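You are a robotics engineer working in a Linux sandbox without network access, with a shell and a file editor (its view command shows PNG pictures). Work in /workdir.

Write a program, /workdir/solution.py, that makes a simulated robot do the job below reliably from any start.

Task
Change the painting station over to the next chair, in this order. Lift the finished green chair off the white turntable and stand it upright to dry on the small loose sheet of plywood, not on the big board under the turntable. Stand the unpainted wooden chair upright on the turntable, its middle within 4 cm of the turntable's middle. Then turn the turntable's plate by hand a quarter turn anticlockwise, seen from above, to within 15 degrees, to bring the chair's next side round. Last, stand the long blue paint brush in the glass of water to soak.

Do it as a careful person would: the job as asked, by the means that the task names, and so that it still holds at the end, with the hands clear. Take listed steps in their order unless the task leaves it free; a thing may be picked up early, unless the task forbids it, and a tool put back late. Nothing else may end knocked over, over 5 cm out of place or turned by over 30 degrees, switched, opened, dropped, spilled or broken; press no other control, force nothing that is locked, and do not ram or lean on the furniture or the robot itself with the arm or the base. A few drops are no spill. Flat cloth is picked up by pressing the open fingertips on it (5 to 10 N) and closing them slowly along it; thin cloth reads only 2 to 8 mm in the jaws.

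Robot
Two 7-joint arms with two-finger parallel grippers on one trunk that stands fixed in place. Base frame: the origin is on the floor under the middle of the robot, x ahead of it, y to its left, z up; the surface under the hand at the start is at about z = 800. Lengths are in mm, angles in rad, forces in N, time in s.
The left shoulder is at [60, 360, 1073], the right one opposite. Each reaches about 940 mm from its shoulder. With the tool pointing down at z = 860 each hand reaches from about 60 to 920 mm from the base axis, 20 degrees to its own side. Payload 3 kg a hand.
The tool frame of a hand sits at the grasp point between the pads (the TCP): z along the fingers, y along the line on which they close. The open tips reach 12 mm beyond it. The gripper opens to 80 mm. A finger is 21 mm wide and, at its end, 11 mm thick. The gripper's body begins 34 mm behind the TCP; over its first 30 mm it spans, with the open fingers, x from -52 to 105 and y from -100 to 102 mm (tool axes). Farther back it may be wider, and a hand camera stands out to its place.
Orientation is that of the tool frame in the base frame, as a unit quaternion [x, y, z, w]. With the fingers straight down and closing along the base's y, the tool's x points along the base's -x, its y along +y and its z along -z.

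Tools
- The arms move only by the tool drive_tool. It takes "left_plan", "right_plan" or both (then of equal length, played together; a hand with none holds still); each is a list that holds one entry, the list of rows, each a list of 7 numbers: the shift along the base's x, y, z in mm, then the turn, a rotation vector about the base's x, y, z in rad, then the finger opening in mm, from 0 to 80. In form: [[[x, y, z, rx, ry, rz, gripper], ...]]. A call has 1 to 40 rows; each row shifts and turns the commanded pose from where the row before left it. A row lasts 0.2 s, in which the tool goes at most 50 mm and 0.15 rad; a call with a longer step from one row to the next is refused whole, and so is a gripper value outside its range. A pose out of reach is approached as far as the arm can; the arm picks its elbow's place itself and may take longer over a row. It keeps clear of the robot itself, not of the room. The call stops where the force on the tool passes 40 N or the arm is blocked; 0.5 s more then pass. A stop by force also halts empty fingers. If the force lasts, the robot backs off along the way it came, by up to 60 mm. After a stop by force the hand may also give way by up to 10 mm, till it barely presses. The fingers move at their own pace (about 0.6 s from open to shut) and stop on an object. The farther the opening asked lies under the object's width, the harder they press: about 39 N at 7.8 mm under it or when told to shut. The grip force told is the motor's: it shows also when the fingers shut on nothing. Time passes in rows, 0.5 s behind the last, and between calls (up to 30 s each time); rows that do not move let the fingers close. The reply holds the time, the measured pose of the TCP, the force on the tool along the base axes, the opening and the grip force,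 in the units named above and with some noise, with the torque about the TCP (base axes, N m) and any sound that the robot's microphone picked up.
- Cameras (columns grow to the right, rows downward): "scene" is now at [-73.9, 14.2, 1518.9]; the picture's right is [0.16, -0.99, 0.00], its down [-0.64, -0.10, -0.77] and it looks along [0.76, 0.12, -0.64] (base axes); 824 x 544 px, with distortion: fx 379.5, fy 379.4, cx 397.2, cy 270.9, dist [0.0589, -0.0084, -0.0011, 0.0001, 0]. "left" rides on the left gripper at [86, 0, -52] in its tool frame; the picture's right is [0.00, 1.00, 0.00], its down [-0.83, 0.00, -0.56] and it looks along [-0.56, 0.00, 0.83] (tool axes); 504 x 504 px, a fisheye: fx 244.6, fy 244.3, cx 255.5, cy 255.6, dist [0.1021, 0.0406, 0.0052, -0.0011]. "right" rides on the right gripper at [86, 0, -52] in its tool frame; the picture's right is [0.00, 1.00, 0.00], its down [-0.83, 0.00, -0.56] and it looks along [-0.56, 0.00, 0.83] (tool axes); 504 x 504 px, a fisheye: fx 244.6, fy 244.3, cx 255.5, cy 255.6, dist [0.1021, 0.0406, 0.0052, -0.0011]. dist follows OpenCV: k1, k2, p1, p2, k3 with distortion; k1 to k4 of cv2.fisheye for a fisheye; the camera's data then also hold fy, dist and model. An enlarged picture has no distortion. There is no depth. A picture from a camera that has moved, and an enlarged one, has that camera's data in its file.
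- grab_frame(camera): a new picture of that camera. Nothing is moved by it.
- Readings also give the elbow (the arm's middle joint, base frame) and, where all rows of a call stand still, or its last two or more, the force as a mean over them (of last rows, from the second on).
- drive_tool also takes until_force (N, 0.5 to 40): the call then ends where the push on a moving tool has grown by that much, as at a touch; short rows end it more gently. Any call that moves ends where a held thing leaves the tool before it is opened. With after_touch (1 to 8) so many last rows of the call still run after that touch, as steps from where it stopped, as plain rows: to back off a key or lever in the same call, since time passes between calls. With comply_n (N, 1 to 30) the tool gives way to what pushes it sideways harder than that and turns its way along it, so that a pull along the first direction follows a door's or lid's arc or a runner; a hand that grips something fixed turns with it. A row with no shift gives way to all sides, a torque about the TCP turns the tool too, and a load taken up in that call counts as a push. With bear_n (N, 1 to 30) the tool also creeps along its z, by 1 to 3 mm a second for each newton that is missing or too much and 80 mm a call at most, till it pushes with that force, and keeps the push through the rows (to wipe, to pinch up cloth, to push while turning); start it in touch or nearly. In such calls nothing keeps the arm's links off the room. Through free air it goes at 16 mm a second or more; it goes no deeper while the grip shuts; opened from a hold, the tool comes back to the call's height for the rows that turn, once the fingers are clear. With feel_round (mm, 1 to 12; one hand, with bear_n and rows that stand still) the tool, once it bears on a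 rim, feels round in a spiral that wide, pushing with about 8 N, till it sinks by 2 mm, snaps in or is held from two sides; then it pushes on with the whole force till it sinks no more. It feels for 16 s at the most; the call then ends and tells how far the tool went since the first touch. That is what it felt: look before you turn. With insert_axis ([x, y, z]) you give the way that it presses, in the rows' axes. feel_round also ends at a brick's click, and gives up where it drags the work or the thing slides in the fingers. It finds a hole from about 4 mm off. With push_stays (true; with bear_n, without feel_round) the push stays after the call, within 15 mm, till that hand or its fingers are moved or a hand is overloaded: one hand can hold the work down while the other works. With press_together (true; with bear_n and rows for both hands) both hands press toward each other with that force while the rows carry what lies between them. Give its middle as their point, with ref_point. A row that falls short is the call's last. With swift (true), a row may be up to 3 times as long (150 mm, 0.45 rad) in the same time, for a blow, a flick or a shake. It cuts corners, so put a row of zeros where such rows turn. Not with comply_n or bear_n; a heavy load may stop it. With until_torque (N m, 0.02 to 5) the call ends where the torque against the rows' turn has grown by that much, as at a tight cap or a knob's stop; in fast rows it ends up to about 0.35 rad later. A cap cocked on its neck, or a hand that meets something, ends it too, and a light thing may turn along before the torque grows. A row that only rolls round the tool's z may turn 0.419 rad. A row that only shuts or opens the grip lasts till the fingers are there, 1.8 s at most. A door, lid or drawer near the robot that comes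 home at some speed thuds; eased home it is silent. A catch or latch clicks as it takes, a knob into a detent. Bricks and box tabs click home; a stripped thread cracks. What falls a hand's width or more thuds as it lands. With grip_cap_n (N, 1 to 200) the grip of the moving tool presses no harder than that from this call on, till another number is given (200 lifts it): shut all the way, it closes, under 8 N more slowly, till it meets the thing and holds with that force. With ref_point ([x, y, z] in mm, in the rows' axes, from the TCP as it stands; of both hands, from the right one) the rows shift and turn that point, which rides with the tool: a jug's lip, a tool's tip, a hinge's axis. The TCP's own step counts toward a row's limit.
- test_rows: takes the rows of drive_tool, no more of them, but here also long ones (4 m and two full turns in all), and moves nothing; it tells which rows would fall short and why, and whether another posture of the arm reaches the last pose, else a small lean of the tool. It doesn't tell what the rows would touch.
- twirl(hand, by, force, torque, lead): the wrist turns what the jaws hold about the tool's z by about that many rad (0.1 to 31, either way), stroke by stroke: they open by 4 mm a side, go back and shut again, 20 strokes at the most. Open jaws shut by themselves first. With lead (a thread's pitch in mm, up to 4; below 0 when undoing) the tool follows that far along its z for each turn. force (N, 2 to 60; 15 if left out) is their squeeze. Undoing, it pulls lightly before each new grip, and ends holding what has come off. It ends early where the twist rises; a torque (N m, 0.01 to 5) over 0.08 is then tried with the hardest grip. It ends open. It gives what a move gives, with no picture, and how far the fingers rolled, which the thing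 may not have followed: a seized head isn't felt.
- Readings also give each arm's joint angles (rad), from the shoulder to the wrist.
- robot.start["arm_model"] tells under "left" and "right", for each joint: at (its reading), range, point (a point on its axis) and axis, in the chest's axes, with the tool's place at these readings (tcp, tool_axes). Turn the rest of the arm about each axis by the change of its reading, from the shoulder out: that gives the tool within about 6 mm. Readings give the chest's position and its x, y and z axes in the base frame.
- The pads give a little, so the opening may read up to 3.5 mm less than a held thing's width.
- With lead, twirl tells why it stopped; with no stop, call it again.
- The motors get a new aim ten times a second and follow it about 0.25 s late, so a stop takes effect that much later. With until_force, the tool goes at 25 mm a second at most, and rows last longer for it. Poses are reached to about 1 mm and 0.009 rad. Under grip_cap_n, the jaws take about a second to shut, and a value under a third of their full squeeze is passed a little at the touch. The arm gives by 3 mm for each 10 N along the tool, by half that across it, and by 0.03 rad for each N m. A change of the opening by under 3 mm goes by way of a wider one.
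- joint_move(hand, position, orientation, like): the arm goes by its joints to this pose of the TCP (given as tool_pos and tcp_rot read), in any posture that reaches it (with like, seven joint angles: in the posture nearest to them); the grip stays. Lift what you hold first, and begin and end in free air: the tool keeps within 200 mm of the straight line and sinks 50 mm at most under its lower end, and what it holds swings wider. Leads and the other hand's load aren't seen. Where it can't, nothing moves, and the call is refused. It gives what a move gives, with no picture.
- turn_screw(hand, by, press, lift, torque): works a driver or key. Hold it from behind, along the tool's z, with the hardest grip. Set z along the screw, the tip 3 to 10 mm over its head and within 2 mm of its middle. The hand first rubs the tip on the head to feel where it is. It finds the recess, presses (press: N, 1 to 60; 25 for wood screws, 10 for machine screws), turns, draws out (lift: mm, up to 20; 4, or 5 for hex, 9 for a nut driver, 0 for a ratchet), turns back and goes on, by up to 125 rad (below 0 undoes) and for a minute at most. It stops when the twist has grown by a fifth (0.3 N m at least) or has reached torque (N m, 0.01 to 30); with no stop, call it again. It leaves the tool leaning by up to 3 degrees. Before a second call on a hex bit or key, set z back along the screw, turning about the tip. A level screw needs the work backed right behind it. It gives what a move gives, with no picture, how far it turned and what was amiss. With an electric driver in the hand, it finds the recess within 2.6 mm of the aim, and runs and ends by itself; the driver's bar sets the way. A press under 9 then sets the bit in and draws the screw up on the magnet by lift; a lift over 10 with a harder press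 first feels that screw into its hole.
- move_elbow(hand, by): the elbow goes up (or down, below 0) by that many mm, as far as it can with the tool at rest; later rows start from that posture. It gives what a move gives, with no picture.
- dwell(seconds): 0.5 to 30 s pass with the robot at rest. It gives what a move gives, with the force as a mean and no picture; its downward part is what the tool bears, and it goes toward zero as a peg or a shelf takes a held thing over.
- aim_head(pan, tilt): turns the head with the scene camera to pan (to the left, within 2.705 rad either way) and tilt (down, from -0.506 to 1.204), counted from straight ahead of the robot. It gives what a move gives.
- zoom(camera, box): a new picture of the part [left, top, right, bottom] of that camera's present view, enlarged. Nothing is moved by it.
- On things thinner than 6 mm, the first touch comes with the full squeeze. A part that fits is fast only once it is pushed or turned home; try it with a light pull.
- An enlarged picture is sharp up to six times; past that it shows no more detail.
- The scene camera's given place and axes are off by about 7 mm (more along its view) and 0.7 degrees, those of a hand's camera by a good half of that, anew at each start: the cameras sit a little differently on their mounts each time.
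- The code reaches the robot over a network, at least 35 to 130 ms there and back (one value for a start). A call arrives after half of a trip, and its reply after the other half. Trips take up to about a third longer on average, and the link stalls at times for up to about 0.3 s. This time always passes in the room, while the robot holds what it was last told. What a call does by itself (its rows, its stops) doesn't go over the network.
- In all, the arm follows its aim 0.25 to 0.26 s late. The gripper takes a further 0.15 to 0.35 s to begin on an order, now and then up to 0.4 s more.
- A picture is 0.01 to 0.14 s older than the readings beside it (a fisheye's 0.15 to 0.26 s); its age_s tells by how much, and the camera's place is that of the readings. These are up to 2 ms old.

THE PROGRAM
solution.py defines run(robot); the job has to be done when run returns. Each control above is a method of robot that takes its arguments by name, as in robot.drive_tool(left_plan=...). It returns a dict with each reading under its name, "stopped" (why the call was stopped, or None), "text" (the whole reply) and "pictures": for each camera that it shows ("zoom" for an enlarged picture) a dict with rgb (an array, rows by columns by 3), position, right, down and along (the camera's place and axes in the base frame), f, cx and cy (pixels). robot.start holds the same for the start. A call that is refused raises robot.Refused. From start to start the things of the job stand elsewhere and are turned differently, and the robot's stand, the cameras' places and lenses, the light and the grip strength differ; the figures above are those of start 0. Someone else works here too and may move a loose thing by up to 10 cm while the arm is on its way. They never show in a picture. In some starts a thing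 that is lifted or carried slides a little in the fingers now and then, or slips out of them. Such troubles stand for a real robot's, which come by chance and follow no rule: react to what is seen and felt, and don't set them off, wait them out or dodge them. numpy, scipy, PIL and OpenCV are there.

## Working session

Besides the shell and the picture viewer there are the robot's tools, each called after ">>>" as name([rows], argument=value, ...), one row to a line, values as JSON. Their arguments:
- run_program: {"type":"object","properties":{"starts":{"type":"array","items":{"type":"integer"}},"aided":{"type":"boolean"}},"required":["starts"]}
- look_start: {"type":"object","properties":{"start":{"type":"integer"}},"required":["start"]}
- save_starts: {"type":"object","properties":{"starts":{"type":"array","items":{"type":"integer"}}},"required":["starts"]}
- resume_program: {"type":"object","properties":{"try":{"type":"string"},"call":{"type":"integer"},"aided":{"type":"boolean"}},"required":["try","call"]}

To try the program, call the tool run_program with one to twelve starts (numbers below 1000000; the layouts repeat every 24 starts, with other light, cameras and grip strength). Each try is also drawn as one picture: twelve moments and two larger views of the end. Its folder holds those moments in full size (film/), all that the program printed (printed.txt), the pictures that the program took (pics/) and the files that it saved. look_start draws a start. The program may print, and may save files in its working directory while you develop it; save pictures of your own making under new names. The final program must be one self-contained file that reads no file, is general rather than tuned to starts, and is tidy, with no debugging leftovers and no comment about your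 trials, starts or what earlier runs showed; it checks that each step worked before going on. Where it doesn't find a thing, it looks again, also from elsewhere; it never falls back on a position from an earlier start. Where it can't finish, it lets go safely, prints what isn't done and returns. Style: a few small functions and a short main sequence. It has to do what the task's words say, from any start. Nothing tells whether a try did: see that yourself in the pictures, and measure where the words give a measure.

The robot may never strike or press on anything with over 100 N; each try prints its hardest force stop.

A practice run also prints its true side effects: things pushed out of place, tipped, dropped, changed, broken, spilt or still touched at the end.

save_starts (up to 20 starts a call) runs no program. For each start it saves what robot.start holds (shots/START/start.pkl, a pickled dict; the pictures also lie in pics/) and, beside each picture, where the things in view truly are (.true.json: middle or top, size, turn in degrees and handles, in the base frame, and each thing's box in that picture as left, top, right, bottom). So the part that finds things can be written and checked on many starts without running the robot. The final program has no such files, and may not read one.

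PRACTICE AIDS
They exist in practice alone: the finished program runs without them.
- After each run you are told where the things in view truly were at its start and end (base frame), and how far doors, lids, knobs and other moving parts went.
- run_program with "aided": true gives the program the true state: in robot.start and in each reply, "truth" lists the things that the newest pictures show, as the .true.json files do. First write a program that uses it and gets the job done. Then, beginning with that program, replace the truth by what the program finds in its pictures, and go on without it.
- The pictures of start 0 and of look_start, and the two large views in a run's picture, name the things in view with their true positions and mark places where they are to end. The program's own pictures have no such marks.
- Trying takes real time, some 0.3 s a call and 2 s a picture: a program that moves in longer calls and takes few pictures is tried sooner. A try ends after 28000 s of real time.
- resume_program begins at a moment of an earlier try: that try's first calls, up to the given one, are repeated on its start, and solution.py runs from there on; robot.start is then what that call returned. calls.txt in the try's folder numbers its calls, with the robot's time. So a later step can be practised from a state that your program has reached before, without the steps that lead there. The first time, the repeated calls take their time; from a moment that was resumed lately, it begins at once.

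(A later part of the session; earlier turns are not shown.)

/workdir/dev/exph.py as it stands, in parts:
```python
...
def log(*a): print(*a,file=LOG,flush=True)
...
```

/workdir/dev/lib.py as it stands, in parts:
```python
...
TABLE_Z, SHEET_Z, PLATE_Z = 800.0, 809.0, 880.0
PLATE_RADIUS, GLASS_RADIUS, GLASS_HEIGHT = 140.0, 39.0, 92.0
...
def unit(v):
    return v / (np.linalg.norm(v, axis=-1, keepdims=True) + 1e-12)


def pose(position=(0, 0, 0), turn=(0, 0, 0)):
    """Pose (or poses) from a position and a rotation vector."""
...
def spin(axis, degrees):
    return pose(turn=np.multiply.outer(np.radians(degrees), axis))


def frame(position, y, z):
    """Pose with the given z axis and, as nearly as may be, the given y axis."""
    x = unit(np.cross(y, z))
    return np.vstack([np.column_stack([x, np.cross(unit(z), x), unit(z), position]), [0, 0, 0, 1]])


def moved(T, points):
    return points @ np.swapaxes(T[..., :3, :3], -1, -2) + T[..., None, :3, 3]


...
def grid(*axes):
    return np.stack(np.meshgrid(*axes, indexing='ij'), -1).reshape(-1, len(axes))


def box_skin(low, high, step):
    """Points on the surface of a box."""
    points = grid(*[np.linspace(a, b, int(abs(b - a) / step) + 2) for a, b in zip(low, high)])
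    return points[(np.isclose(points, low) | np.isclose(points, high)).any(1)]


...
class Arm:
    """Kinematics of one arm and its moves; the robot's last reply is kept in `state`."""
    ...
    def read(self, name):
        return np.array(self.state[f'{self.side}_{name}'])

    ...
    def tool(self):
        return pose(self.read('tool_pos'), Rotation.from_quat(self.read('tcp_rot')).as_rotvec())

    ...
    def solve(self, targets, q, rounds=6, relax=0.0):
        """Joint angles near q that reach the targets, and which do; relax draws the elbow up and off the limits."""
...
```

View /workdir/dev/m0.png

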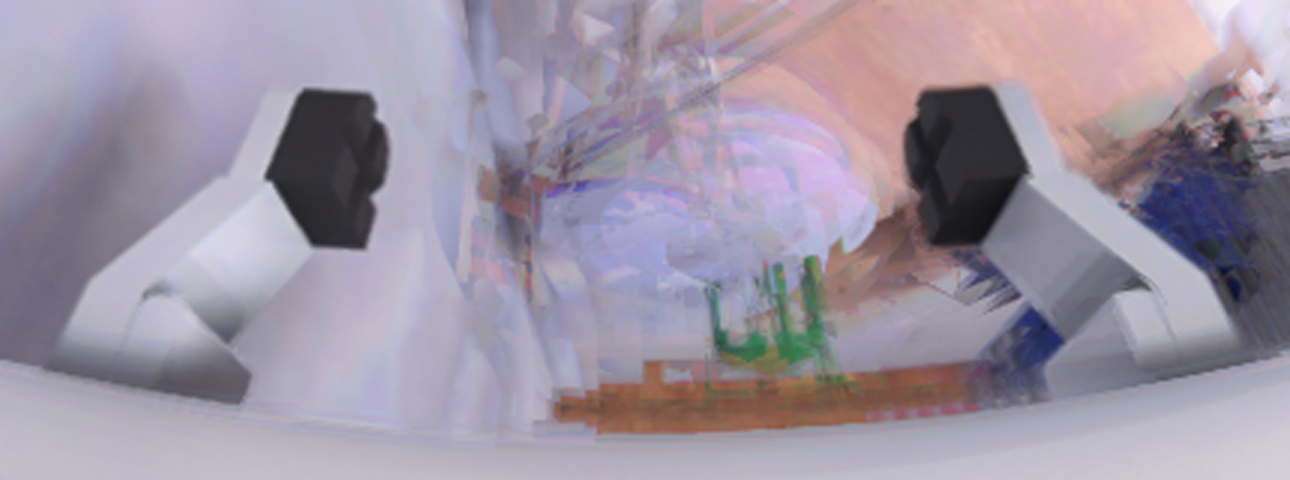

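```bash
cd /workdir; cat > src/c_things.py <<'E'

# ---------------------------------------------------------------- shapes of the things

def box(low, high):
    return grid(*zip(low, high))


def ring(radius, z, count=36):
    angles = np.arange(count) * 2 * np.pi / count
    return np.c_[radius * np.cos(angles), radius * np.sin(angles), np.full(count, z)]


def slab(x0, x1, *levels):
    """Corners of a part from x0 to x1 wide, given by levels (z, least y, greatest y)."""
    return np.array([(x, y, z) for x in (x0, x1) for z, *ys in levels for y in ys], float)


def creases(corners):
    """Points along the sharp edges of a convex part, each with the edge's direction."""
    hull, points = ConvexHull(corners), []
    for i, j in zip(np.repeat(range(len(hull.simplices)), 3), hull.neighbors.ravel()):
        if i < j and hull.equations[i, :3] @ hull.equations[j, :3] < 0.8:
            a, b = corners[np.intersect1d(hull.simplices[i], hull.simplices[j])]
            count = int(np.linalg.norm(b - a) / 5) + 1
            points += [(a + (b - a) * (k + 0.5) / count, unit(b - a)) for k in range(count)]
    return np.array(points)


class Thing:
    """Convex parts, probes (points, the cue that they should show, weight), and the pose once it is seen."""

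    def __init__(self, name, parts, probes=(), grasps=()):
        self.name, self.probes, self.grasps, self.pose = name, probes, grasps, None
        self.corners = np.vstack(parts)
        self.edges = np.vstack([creases(part) for part in parts])
        self.faces = [np.unique(ConvexHull(part).equations.round(4), axis=0) for part in parts]

    def distance(self, points, at=None):
        """How far the points lie outside the thing."""
        local = moved(np.linalg.inv(self.pose if at is None else at), points)
        return np.min([(local @ faces[:, :3].T + faces[:, 3]).max(-1) for faces in self.faces], axis=0)

    def covers(self, eye, points):
        """Which rays from the eye through the points meet the thing; all in its own frame."""
        met = np.zeros(len(points), bool)
        for faces in self.faces:
            slope = (points - eye) @ faces[:, :3].T
            reach = -(faces[:, :3] @ eye + faces[:, 3]) / np.where(slope == 0, 1e-9, slope)
            met |= np.where(slope < 0, reach, 0).max(1) < np.where(slope >= 0, reach, np.inf).min(1)
        return met


def mirrored(parts, axis=X):
    return parts + [part * (1 - 2 * axis) for part in parts]


def back_y(z):
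    """Middle of a chair's leaning back at a height."""
    return -24.3 - 0.152 * (z - 70)


def make_chair(name, cue):
    """A chair that faces along its y, with its origin on the floor."""
    parts = [box((-35, -26, 61), (35, 45, 70))]
    parts += mirrored([box((24, 34, 0), (34.3, 44.3, 61)), slab(24, 34.3, (0, -26.5, -17.5), (70, -31, -17.5)),
                       slab(24, 34.3, (70, -31, -17.5), (169.5, -44, -35))])
    parts += [slab(-24, 24, *[(h, back_y(h) - 2, back_y(h) + 2) for h in (z - 7, z + 7)]) for z in (107, 132, 154.5)]
    legs = grid((-29, 29), (-23, 39), (12, 30, 48))
    back = grid((-29, 29), [0], (85, 105, 125, 145, 163)), grid((-12, 12), [0], (107, 132, 154.5))
    back = np.vstack(back) + np.outer(back_y(np.vstack(back)[:, 2]), Y)
    air = np.array([(x, back_y(z), z) for x, z in [(0, 85), (-10, 85), (10, 85), (0, 180), (-20, 184), (20, 184)]])
    air = np.vstack([air, grid((-54, 54), [-34], (110, 150)), grid((-20, 20), (-8, -62), (135, 160))])
    probes = [(legs, cue, 0.3), (back, cue, 0.5), (grid((-22, 0, 22), (-10, 30), [68]), cue, 0.2), (air, cue, -0.5)]
    return Thing(name, parts, probes, chair_grasps())


def chair_grasps():
    """Grasps as (tool pose on the chair, opening, width that the jaws should read, penalty)."""
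    up, front, grasps = unit(Z - 0.152 * Y), unit(Y + 0.152 * Z), []
    for lean in np.radians(range(0, 91, 15)):
        c, s = np.cos(lean), np.sin(lean)
        for side in (-1, 1):
            grasps.append((frame((side * 28, back_y(155), 155), front, -c * up - s * side * X), 44, 8, 0.0))
            grasps.append((frame((0, back_y(152), 152) - 2 * s * side * front, X, -c * up - s * side * front), 80, 67, 0.3))
        if 0.4 < lean < 1.4:
            grasps.append((frame((0, 31, 63), X, -c * Z - s * Y), 80, 67, 0.5))
    return [(tool @ spin(Z, roll), *rest) for tool, *rest in grasps for roll in (0, 180)]


def make_brush():
    """A brush along its x, bristles at the positive end."""
    def rod(*stations):
        return np.vstack([ring(radius, x, 6)[:, [2, 0, 1]] for x, radius in stations])

    handle = np.linspace(-105, 46, 14)
    probes = [(grid(handle, [0], [0]), 'blue', 0.8), (grid(handle[::2], (-13, 13), [0]), 'blue', -0.6),
              (grid((-124, -135, 60, 72), [0], [0]), 'blue', -0.3), (grid((88, 94, 100), [0], [0]), 'warm', 0.2)]
    grasps = [(pose((x, 0, 0)) @ spin(X, roll) @ frame(9 * Z, Y * flip, -Z), 34, 6, cost + abs(roll) / 15)
              for x, cost in ((-37, 0.0), (-22, 0.5), (-60, 0.8), (10, 0.3), (35, 0.6))
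              for roll in (0, -15, 15, -30, 30) for flip in (1, -1)]
    return Thing('brush', [rod((-112.5, 1.8), (20, 5), (52, 3.6), (95, 3.6), (112.5, 1))], probes, grasps)


def make_sheet():
    def outline(margin):
        return box_skin((-112.5 - margin, -82 - margin, 0), (112.5 + margin, 82 + margin, 0), 1e9)

    def border(margin):
        a, b = 112.5 + margin, 82 + margin
        return np.vstack([grid(np.linspace(-100, 100, 6), (-b, b), [9]), grid((-a, a), np.linspace(-70, 70, 5), [9])])

    probes = [(border(-9), 'warm', 0.7), (grid((-60, 0, 60), (-35, 35), [9]), 'warm', 0.3), (border(14), 'warm', -0.9)]
    return Thing('plywood sheet', [box((-112.5, -82, 0), (112.5, 82, 9))], probes)


def make_glass():
    probes = [(ring(GLASS_RADIUS - 0.7, GLASS_HEIGHT - 1), 'thin line', 1.0), (ring(48, GLASS_HEIGHT, 18), 'thin line', -0.5),
              (ring(29, GLASS_HEIGHT, 12), 'thin line', -0.25), (ring(22, 70, 10), 'black', -0.5)]
    return Thing('glass', [np.vstack([ring(36, 0, 12), ring(GLASS_RADIUS + 2, GLASS_HEIGHT, 12)])], probes)


def make_turntable():
    """The turntable, with its origin in the middle of the plate's top."""
    plate = np.vstack([ring(PLATE_RADIUS, -2), ring(PLATE_RADIUS, -16)])
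    probes = [(ring(124, -63), 'blue', 1.0), (ring(PLATE_RADIUS - 10, 0, 24), 'pale', 0.7),
              (ring(PLATE_RADIUS + 12, 0, 24), 'warm', 0.4)]
    return Thing('turntable', [plate, np.vstack([ring(120, -17, 16), ring(120, -80, 16)])], probes)


def make_wall():
    """The wall on the right, which runs along its x; its y points into the room."""
    along = np.linspace(150, 800, 40)
    return Thing('wall', [box((-2000, -500, -900), (3000, 0, 2000))],
                 [(grid(along, [0], [0]), 'crease', 1.0), (grid(along, [45], [0]), 'crease', -0.3)])


def make_pads():
    """The black pads of the open fingers, in the tool frame."""
    inside = grid((-5, 5), (-45, 45), (0, 8))
    outside = np.vstack([grid([0], (-33, 33, -57, 57), [4]), grid([14], (-45, 45), [17]), grid([-14], (-42, 42), [-9])])
    return Thing('finger pads', mirrored([box((-9, 40.5, -5), (9, 48.5, 13))], Y), [(inside, 'black', 1), (outside, 'black', -0.7)])


def make_hand(opening):
    """What the hand hides from its own camera."""
    finger = [box((-13, -3, -10), (13, 15, 16)), slab(-13, 13, (-36, 0, 32), (-8, -3, 17))]
    return Thing('hand', mirrored([part + Y * opening / 2 for part in finger], Y) + [box((-60, -140, -110), (36, 140, -35))])

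E
cat > src/d_vision.py <<'E'

# ---------------------------------------------------------------- seeing

def ramp(values, low, high):
    return np.clip((values - low) / (high - low), 0, 1)


def disc(size):
    return cv2.getStructuringElement(cv2.MORPH_ELLIPSE, (size, size))


def cue_maps(rgb):
    """Maps from 0 to 1 of what each pixel looks like, and the colour channels in which edges are sought."""
    r, g, b = cv2.split(np.log(cv2.GaussianBlur(rgb.astype(np.float32), (0, 0), 0.7) + 12))
    light = (r + g + b) / 3
    burnt = rgb[..., 2] > 250
    neutral = (light >= np.percentile(light[~burnt], 55)) & ~burnt
    warm, green = r - b, g - (r + b) / 2
    warm = np.where(burnt, np.minimum(warm - np.percentile(warm[neutral], 35), 0), warm - np.percentile(warm[neutral], 35))
    green = green - np.median(green[neutral])
    light = light - np.median(light[neutral])
    greenness = green - np.abs(warm) / 2
    maps = {'warm': ramp(warm, 0.08, 0.2) * ramp(-greenness, -0.15, -0.05), 'blue': ramp(-warm, 0.15, 0.45),
            'green': ramp(greenness, 0.05, 0.25), 'black': ramp(-light, 0.55, 1.0),
            'pale': ramp(-np.abs(warm + 0.05), -0.25, -0.15) * ramp(light, -0.8, -0.5),
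            'thin line': ramp(cv2.morphologyEx(light, cv2.MORPH_BLACKHAT, disc(9)), 0.03, 0.5) ** 0.7}
    maps['wood'] = ramp(cv2.morphologyEx(np.maximum(warm, -0.02), cv2.MORPH_TOPHAT, disc(71)), 0.04, 0.13) * ramp(warm, 0.03, 0.08)
    maps['crease'] = (ramp(cv2.morphologyEx(cv2.blur(light, (3, 3)), cv2.MORPH_BLACKHAT, disc(25)), 0, 0.8) ** 0.6
                      * cv2.erode(ramp(-np.abs(warm), -0.25, -0.12), disc(11)))
    return maps, cv2.merge([light * 0.5, warm * 1.5, green])


class View:
    """A picture with its camera; `mount` corrects the camera's given pose, `hand` is what hides part of it."""

    def __init__(self, picture, mount=np.eye(4), hand=None):
        self.picture, self.hand = picture, hand
        self.camera = frame(picture['position'], picture['down'], picture['along']) @ mount
        self.maps, self.colour = cue_maps(picture['rgb'])

    def project(self, points):
        p = self.picture
        x, y, z = np.moveaxis(moved(np.linalg.inv(self.camera), points).astype(np.float32), -1, 0)
        radius = np.hypot(x, y) + 1e-6
        k = [float(v) for v in p['dist']]
        if p['model'] == 'fisheye':
            t = np.arctan2(radius, z)
            terms = k
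        else:
            t = np.minimum(radius / np.maximum(z, 1e-3), 2)
            terms = [k[0], k[1], k[4]]
        scale = t * (1 + t * t * np.polyval(np.float32(terms[::-1]), t * t)) / radius
        return np.stack([p['cx'] + p['f'] * x * scale, p['cy'] + p['fy'] * y * scale], -1).astype(np.float32)

    def shows(self, points):
        """Which points lie well within the picture and are not hidden by the hand."""
        uv, size = self.project(points), np.array(self.colour.shape[1::-1])
        seen = ((uv > 6) & (uv < size - 6)).all(1) & (np.linalg.norm(uv / size - 0.5, axis=1) < 0.56)
        if self.hand:
            local = moved(np.linalg.inv(self.hand.pose), np.vstack([self.camera[:3, 3], points]))
            seen &= ~self.hand.covers(local[0], local[1:])
        return seen


def sample(image, uv):
    return cv2.remap(image, uv.astype(np.float32), None, cv2.INTER_LINEAR)


def rate(view, thing, poses, every=1):
    """How well the thing's probes match the picture at each pose; about 1 at best."""
    return np.concatenate([
        sum(weight * sample(view.maps[cue], view.project(moved(some, points[::every]))).mean(1)
            for points, cue, weight in thing.probes) for some in np.array_split(poses, len(poses) // 5000 + 1)])


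def polish(view, thing, start, spread):
    """Best-rated pose near start, and its rating; spread gives the freedom along and about the thing's axes."""
    noise, mean = np.random.default_rng(0).normal(size=(7, 160, 6)), np.zeros(6)
    for draws in noise:
        steps = mean + draws * spread
        best = steps[np.argsort(rate(view, thing, start @ pose(steps[:, :3], steps[:, 3:])))[-20:]]
        mean, spread = best.mean(0), best.std(0) * 1.15
    found = start @ pose(mean[:3], mean[3:])
    return found, rate(view, thing, found[None])[0]


def likeliest(view, thing, poses, count):
    """The best-rated poses, no two of them alike."""
    if len(poses) > 20000:
        poses = poses[np.argsort(rate(view, thing, poses, 4))[-20000:]]
    poses, picked = poses[np.argsort(-rate(view, thing, poses))[:3000]], []
    while len(poses) and len(picked) < count:
        picked.append(poses[0])
        poses = poses[np.linalg.norm(moved(poses, thing.corners) - moved(poses[0], thing.corners), axis=2).max(1) > 25]
    return picked


def silhouette(view, thing, at):
    """Visible points of the thing's outline, and for each a point just outside it, in the thing's frame."""
    eye = np.linalg.solve(at, view.camera[:, 3])[:3]
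    points, along = thing.edges[:, 0], thing.edges[:, 1]
    side = 0.7 * unit(np.cross(along, points - eye))
    one, other = thing.covers(eye, points + side), thing.covers(eye, points - side)
    keep = (one != other) & view.shows(moved(at, points))
    return points[keep], (points + np.where(one[:, None], -side, side))[keep]


def fit(view, thing, start, spread, reaches=(8, 6, 4, 3, 2, 2)):
    """Draws the thing's outline onto the picture's edges; returns the pose and the share of the outline found."""
    step, nudges = np.zeros(6), np.diag([0.5] * 3 + [0.005] * 3)
    for reach in reaches:
        at = start @ pose(step[:3], step[3:])
        points, outside = silhouette(view, thing, at)
        if len(points) < 12:
            return start, 0.0
        uv = view.project(moved(at, points))
        normal = unit(view.project(moved(at, outside)) - uv)
        offsets = np.arange(-reach - 1, reach + 1.1, 0.5)
        profile = sample(view.colour, uv[:, None] + offsets[:, None] * normal[:, None])
        strength, offsets = np.linalg.norm(profile[:, 4:] - profile[:, :-4], axis=2), offsets[2:-2]
        vote = (strength * np.exp(-0.3 * (offsets / reach) ** 2) + 1e-4) ** 8
        miss = vote @ offsets / vote.sum(1)
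        clear = ramp(strength.max(1), 0.03, 0.12)
        weight = clear / (1 + (3 * miss / reach) ** 2) / reach ** 2
        shifted = view.project(moved(at @ pose(nudges[:, :3], nudges[:, 3:]), points))
        J = ((shifted - uv) * normal).sum(2).T / nudges.diagonal()
        prior = np.diag(1 / (np.array(spread) + 1e-6) ** 2)
        step = step + np.linalg.solve(J.T * weight @ J + prior, J.T * weight @ miss - prior @ step)
    return start @ pose(step[:3], step[3:]), float(np.mean(clear * (np.abs(miss) < 1)))


def calibrate(picture, tool):
    """Correction of the hand camera's given pose, from where its picture shows the open finger pads."""
    view, pads = View(picture), make_pads()
    near = likeliest(view, pads, tool @ pose(grid(*[np.arange(-9, 9.1, 1.5)] * 3)), 1)[0]
    seen, share = fit(view, pads, near, (5, 5, 5, 0.004, 0.004, 0.004), (4, 3, 3, 2, 2))
    return np.linalg.inv(view.camera) @ tool @ np.linalg.inv(seen) @ view.camera, share


def find_wall(view, shoulder, hand):
    """Pose of the wall, from the dark crease where it meets the table, to the right of the hand."""
    wall, origin = make_wall(), shoulder * (1, 1, 0) + TABLE_Z * Z
    turns, offsets = grid(np.arange(-70, 70.1, 1), np.arange(100, 520, 6)).T
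    poses = pose(origin) @ spin(Z, turns) @ pose(-offsets[:, None] * Y)
    poses = poses[np.einsum('na,na->n', hand - poses[:, :3, 3], poses[:, :3, 1]) > 70]
    return polish(view, wall, likeliest(view, wall, poses, 1)[0], np.array([0, 5, 0, 0, 0, 0.01]))

E
cat > dev/mk.sh <<'E'
cd /workdir; cat src/[a-y]_*.py > dev/lib.py; python3 -m py_compile dev/lib.py
E
sh dev/mk.sh; cat > dev/util.py <<'E'
import sys,pickle,json,time,glob,os; sys.path.insert(0,'/workdir/dev')
from lib import *
np.set_printoptions(suppress=True,precision=2,linewidth=200)
def start(i):
    class Rb: pass
    Rb.start=pickle.load(open(f'/workdir/shots/{i}/start.pkl','rb')); T={}
    for c in ['scene','left','right']:
        for t in json.load(open(f'/workdir/shots/{i}/pics/000_{c}.true.json'))['things']: T[t['name']]=t
    return Rb,T
def true_wall(T):
    p=T['turntable plate']; c=np.array(p['centre']); f=unit(c-p['handles'][0]); return frame(c*(1,1,0)+800*Z-187*np.cross(Z,f),np.cross(Z,f),Z)
def draw(view,things,scale=2,crop=None):
    im=cv2.resize(view.picture['rgb'],None,fx=scale,fy=scale,interpolation=cv2.INTER_CUBIC); al=[]
    for th,at in things:
        p,_=silhouette(view,th,at)
        if len(p)==0: continue
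        uv=(view.project(moved(at,p))+.5)*scale-.5; al.append(uv)
        for u in uv: cv2.circle(im,tuple(u.round().astype(int)),1,(255,0,0),-1)
    if crop and al:
        al=np.vstack(al); a=np.maximum(al.min(0)-crop,0).astype(int); b=(al.max(0)+crop).astype(int); im=im[a[1]:b[1],a[0]:b[0]]
    return im
def sheet(ims,cols,h,out='/workdir/dev/m0.png'):
    ims=[cv2.resize(i if i.ndim==3 else np.dstack([(np.clip(i,0,1)*255).astype(np.uint8)]*3),(max(1,int(i.shape[1]*h/i.shape[0])),h),interpolation=cv2.INTER_AREA) for i in ims]
    rows=[np.hstack(ims[i:i+cols]) for i in range(0,len(ims),cols)]; w=max(r.shape[1] for r in rows)
    cv2.imwrite(out,np.vstack([np.pad(r,((0,0),(0,w-r.shape[1]),(0,0))) for r in rows])[...,::-1])
E
cat > dev/t2.py <<'E'
from util import *
ims=[];ms=[]
for i in range(24):
    Rb,T=start(i); R=Arm(Rb,'right'); p=Rb.start['pictures']['right']; t=time.time()
    m,sh=calibrate(p,R.tool); v=View(p,m); w,sc=find_wall(v,R.shoulder,R.tool[:3,3]); d=np.linalg.inv(true_wall(T))@w
    off=(np.linalg.inv(R.tool)@v.camera)[:3,3]; ms.append(off)
    print(i,off,round(sh,2),'wall',round(sc,2),moved(d,np.array([[300.,0,0],[900,0,0]]))[:,1],round(time.time()-t,1))
    if i<8: ims.append(draw(v,[(make_pads(),R.tool)],3,25))
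print(np.mean(ms,0),np.std(ms,0)); sheet(ims,2,200)
E
cd dev; python3 t2.py
```

```text
0 [ 88.53  -2.47 -49.81] 0.43 wall 0.52 [1.32 1.29] 1.0
1 [ 93.05   4.84 -59.06] 0.24 wall 0.48 [1.53 2.36] 0.8
2 [ 89.75   0.4  -43.63] 0.16 wall 0.54 [6.07 6.65] 1.0
3 [ 85.09   4.11 -44.03] 0.73 wall 0.5 [5.71 4.2 ] 0.8
4 [ 81.48  -4.58 -48.05] 0.75 wall 0.5 [2.38 4.49] 0.8
5 [ 89.22  -1.66 -46.29] 0.35 wall 0.43 [3.99 1.93] 1.0
6 [ 87.38   3.38 -54.42] 0.55 wall 0.54 [-0.03  2.  ] 1.0
7 [ 76.5   -0.64 -46.75] 0.14 wall 0.49 [2.76 3.24] 1.0
8 [ 87.32   4.81 -53.59] 0.43 wall 0.52 [5.02 6.17] 1.0
9 [ 84.25   0.29 -46.08] 0.84 wall 0.6 [1.14 1.99] 1.0
10 [ 86.65  -1.74 -55.03] 0.78 wall 0.6 [1.27 2.84] 1.0
11 [ 86.91  -1.27 -51.55] 0.68 wall 0.58 [0.92 1.13] 1.0
12 [ 86.66  -2.48 -51.58] 0.73 wall 0.45 [3.86 3.82] 1.0
13 [ 91.48  -0.98 -55.63] 0.35 wall 0.54 [ 3.21 10.25] 1.0
14 [ 86.22  -2.99 -50.52] 0.75 wall 0.56 [4.9  9.27] 1.0
15 [ 83.9   -3.42 -45.89] 0.7 wall 0.53 [5.17 4.18] 0.8
16 [ 85.27   2.1  -50.01] 0.43 wall 0.56 [7.73 7.04] 0.9
17 [ 82.28  -1.43 -50.03] 0.75 wall 0.53 [5.09 4.6 ] 0.9
18 [ 91.66  -0.68 -58.02] 0.75 wall 0.55 [2.14 4.68] 0.7
19 [ 82.62   4.37 -50.08] 0.6 wall 0.5 [ 3.7  -0.72] 0.8
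20 [ 80.96  -3.21 -43.74] 0.41 wall 0.51 [5.55 5.76] 0.8
21 [ 85.76   2.15 -49.76] 0.5 wall 0.49 [2.39 5.54] 0.8
22 [ 89.31  -1.96 -52.84] 0.38 wall 0.54 [6.19 9.22] 1.0
23 [ 89.14  -0.22 -48.92] 0.5 wall 0.42 [2.08 7.68] 0.7
[ 86.31  -0.14 -50.22] [3.75 2.75 4.21]
```

View /workdir/dev/m0.png

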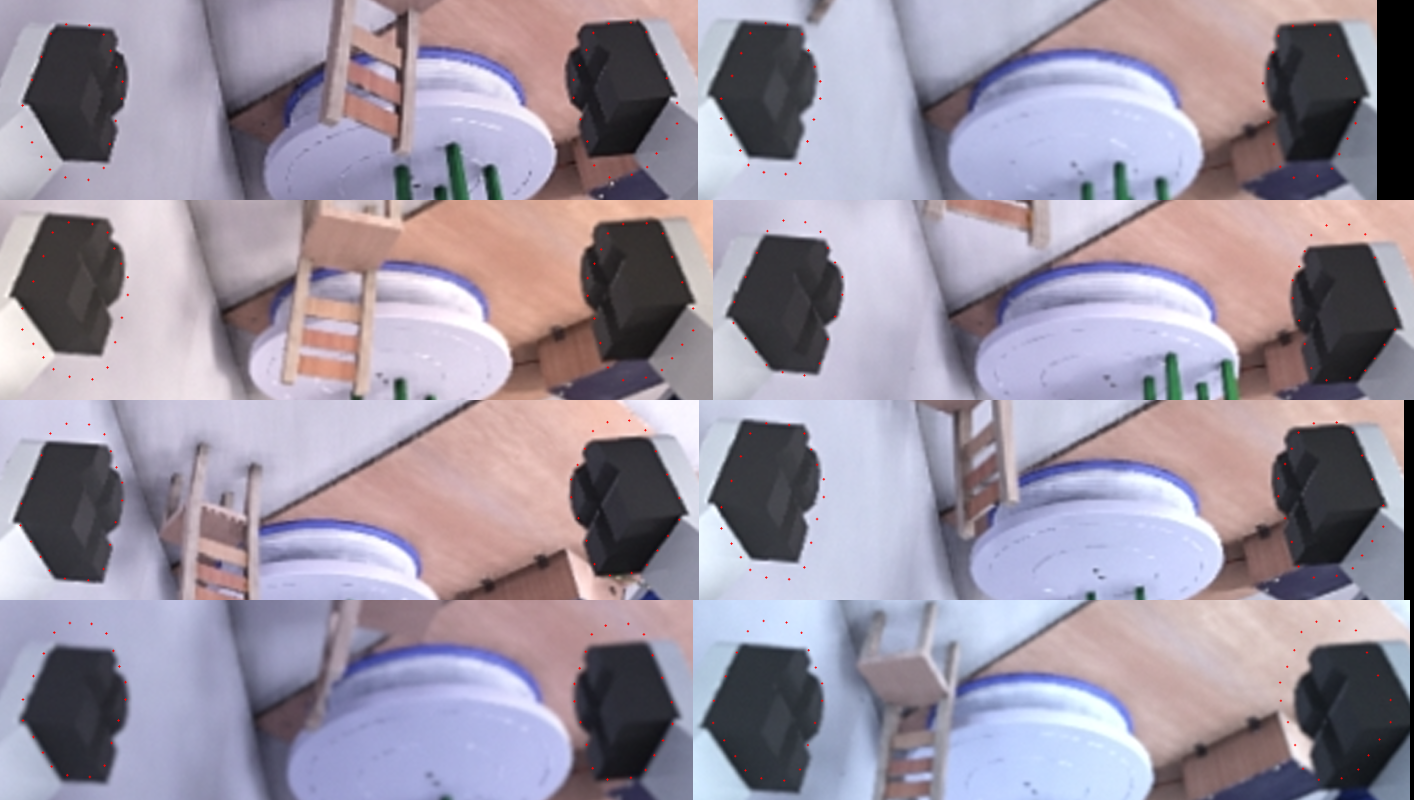

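```bash
cd /workdir; python3 - <<'E'
import re
s=open('src/c_things.py').read()
s=s.replace("def creases(corners):","def creases(corners, step):").replace("int(np.linalg.norm(b - a) / 5) + 1","int(np.linalg.norm(b - a) / step) + 1")
s=s.replace("np.vstack([creases(part) for part in parts])","np.vstack([creases(part, np.ptp(self.corners, axis=0).sum() / 70) for part in parts])")
s=s.replace('''    def outline(margin):
        return box_skin((-112.5 - margin, -82 - margin, 0), (112.5 + margin, 82 + margin, 0), 1e9)

''','')
open('src/c_things.py','w').write(s)
E
sh dev/mk.sh; cd dev; cat > t3.py <<'E'
from util import *
import lib
from scipy.optimize import least_squares
Rb,T=start(0); R=Arm(Rb,'right'); p=dict(Rb.start['pictures']['right']); v=View(p); v.camera=frame((86.5,0,-51.8),(-.8269,0,-.5622),(-.5622,0,.8269))
uv=np.array([(141,329.3),(164,330.7),(129.3,359),(143.3,382.3),(162.3,382.7)])-.33+(0.5,-3.5)
def pts(x): a,yo,yi,z0,z1=x; return np.array([(a,-yo,z1),(a,-yi,z1),(a,-yo,z0),(-a,-yo,z0),(-a,-yi,z0)])
r=least_squares(lambda x:(v.project(pts(x))-uv).ravel().astype(float),[9,49,41,-3,11],diff_step=1e-2); print(r.x,r.fun)
a,yo,yi,z0,z1=r.x
old=lib.make_pads()
P=[]
for i in range(48):
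    Rb,T=start(i//2); side=['right','left'][i%2]; R=Arm(Rb,side); P.append((Rb.start['pictures'][side],R.tool))
def trial(a,yo,yi,z0,z1,bump):
    parts=[box((-a,yi,z0),(a,yo,z1)),box((-4,bump,(z0+z1)/2-4),(4,yi,(z0+z1)/2+4))]
    inside = grid((-5, 5), (-45.5, 45.5), (1, 7)); outside = np.vstack([grid([0], (-34, 34, -56, 56), [4]), grid([12], (-46, 46), [14]), grid([-12], (-44, 44), [-6])])
    th=Thing('p',mirrored(parts,Y),[(inside, 'black', 1), (outside, 'black', -0.7)]); lib.make_pads=lambda:th; out=[]; ims=[]
    for p,tool in P:
        m,sh=calibrate(p,tool); v=View(p,m); out.append([*(np.linalg.inv(tool)@v.camera)[:3,3],sh]); ims.append(draw(v,[(th,tool)],3,25))
    out=np.array(out); ok=out[:,3]>.6; print(out[::2,3],out[1::2,3],ok.sum(),out[ok].mean(0),out[ok].std(0)); sheet(ims[:16:2],2,170)
trial(a,yo,yi,z0,z1,40)
E
python3 t3.py
```

```text
[ 8.41 47.56 38.2  -3.98 10.86] [ 0.83  0.09 -1.28 -0.19 -0.17  0.32 -0.6  -0.84  1.25  0.56]
[0.59 0.53 0.31 0.63 0.3  0.18 0.48 0.39 0.64 0.7  0.65 0.7  0.64 0.59 0.7  0.45 0.53 0.65 0.68 0.45 0.6  0.52 0.31 0.58] [0.78 0.21 0.58 0.61 0.3  0.69 0.73 0.34 0.48 0.34 0.35 0.77 0.61 0.32 0.8  0.81 0.3  0.67 0.57 0.46 0.67 0.3  0.15 0.68] 20 [ 83.84   0.3  -49.64   0.69] [2.88 2.25 4.17 0.06]
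```

View /workdir/dev/m0.png

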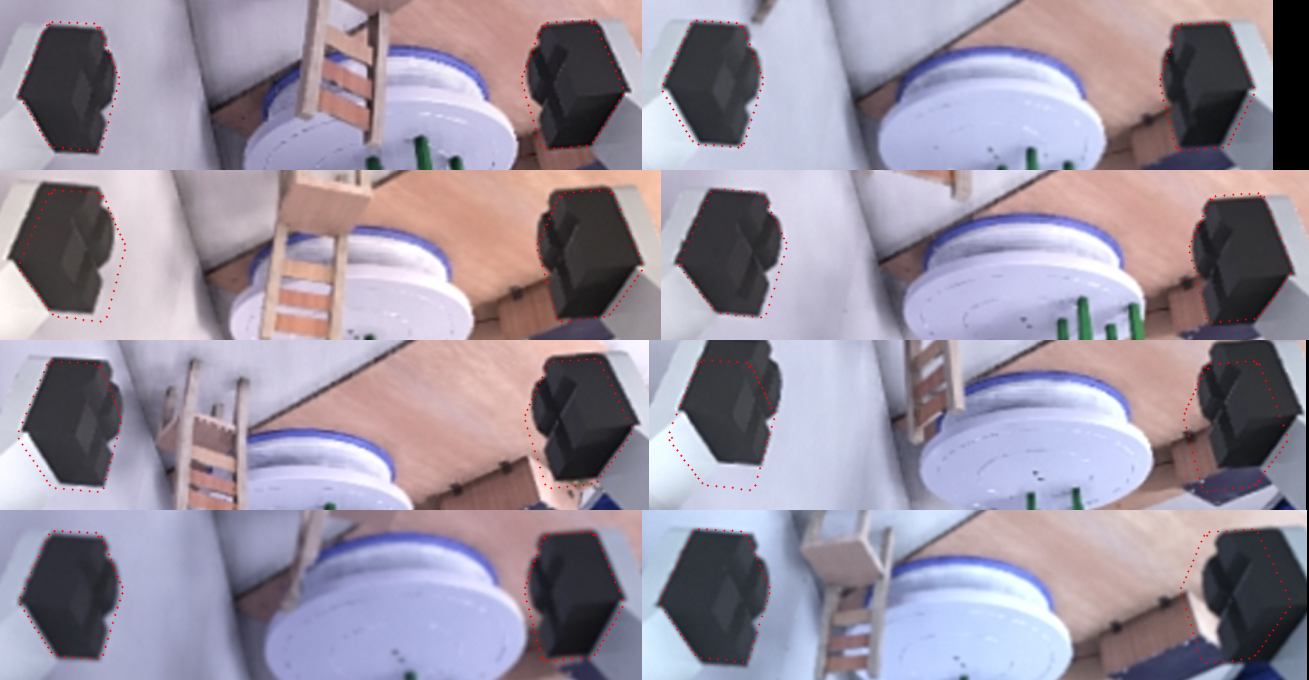

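```bash
cd /workdir; python3 - <<'E'
s=open('src/d_vision.py').read()
s=s.replace("(5, 5, 5, 0.004, 0.004, 0.004), (4, 3, 3, 2, 2))","(5, 5, 5, 0.004, 0.004, 0.004), (10, 10, 8, 6, 4, 3, 2, 2))")
open('src/d_vision.py','w').write(s)
E
sh dev/mk.sh; cd dev; cat > t3.py <<'E'
from util import *
import lib
from scipy.optimize import minimize
P=[]
for i in range(48):
    Rb,T=start(i//2); side=['right','left'][i%2]; R=Arm(Rb,side); P.append((Rb.start['pictures'][side],R.tool))
def mk(x):
    a,yo,yi,z0,z1,bump,bh=x
    parts=[box((-a,yi,z0),(a,yo,z1)),box((-bh,bump,(z0+z1)/2-bh),(bh,yi+1,(z0+z1)/2+bh))]
    inside = grid((-5, 5), (-45.5, 45.5), (1, 7)); outside = np.vstack([grid([0], (-34, 34, -56, 56), [4]), grid([12], (-46, 46), [14]), grid([-12], (-44, 44), [-6])])
    return Thing('p',mirrored(parts,Y),[(inside, 'black', 1), (outside, 'black', -0.7)])
x=np.array([8.4,48.5,41.5,-4,11,39.5,3.5])
for rnd in range(3):
    th=mk(x); lib.make_pads=lambda:th; out=[]; ims=[]; V=[]
    for p,tool in P:
        m,sh=calibrate(p,tool); v=View(p,m); out.append([*(np.linalg.inv(tool)@v.camera)[:3,3],sh]); ims.append(draw(v,[(th,tool)],3,25)); V.append((v,tool))
    out=np.array(out); ok=out[:,3]>.5; print(x,out[::2,3],out[1::2,3],ok.sum(),out[ok].mean(0),out[ok].std(0))
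    if rnd==2: break
    good=[V[i] for i in np.argsort(-out[:,3])[:14]]
    def cost(x):
        th=mk(x); tot=0
        for v,tool in good:
            p,o=silhouette(v,th,tool); uv=v.project(moved(tool,p)); n=unit(v.project(moved(tool,o))-uv)
            pr=sample(v.colour,uv[:,None]+np.array([-1.,1])[:,None]*n[:,None])[...,0]; tot-=np.clip(pr[:,1]-pr[:,0],-1,1).mean()
        return tot
    x=minimize(cost,x,method='Nelder-Mead',options=dict(maxfev=250,initial_simplex=np.vstack([x,x+np.eye(7)*.6]))).x
sheet(ims[:16:2],2,170)
E
time python3 t3.py
```

```text
[ 8.4 48.5 41.5 -4.  11.  39.5  3.5] [0.43 0.49 0.44 0.48 0.45 0.41 0.5  0.46 0.5  0.44 0.52 0.47 0.43 0.53 0.48 0.45 0.47 0.46 0.46 0.5  0.52 0.45 0.46 0.49] [0.46 0.47 0.5  0.51 0.48 0.43 0.44 0.52 0.39 0.5  0.52 0.29 0.44 0.36 0.42 0.47 0.44 0.47 0.42 0.48 0.48 0.45 0.38 0.35] 10 [ 86.13  -1.56 -52.82   0.51] [3.52 3.67 4.25 0.01]
[ 9.03 48.97 40.28 -3.7  10.5  40.28  3.33] [0.74 0.8  0.75 0.73 0.77 0.73 0.72 0.78 0.8  0.74 0.81 0.81 0.77 0.82 0.77 0.79 0.79 0.77 0.81 0.79 0.79 0.79 0.82 0.82] [0.77 0.59 0.81 0.8  0.7  0.7  0.81 0.86 0.76 0.78 0.71 0.72 0.8  0.7  0.73 0.8  0.78 0.75 0.74 0.79 0.78 0.73 0.28 0.72] 47 [ 86.28  -0.28 -50.94   0.77] [3.55 2.78 4.42 0.05]
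[ 9.03 48.95 40.26 -3.74 10.37 40.72  3.21] [0.72 0.79 0.73 0.73 0.77 0.72 0.71 0.78 0.8  0.73 0.82 0.8  0.77 0.82 0.77 0.78 0.79 0.77 0.8  0.8  0.78 0.79 0.78 0.82] [0.77 0.6  0.83 0.81 0.7  0.71 0.8  0.84 0.76 0.78 0.71 0.71 0.79 0.7  0.72 0.8  0.78 0.75 0.74 0.79 0.77 0.72 0.24 0.69] 47 [ 86.21  -0.28 -50.97   0.76] [3.55 2.77 4.41 0.05]
real	2m17.952s
user	2m13.322s
sys	0m3.857s
```

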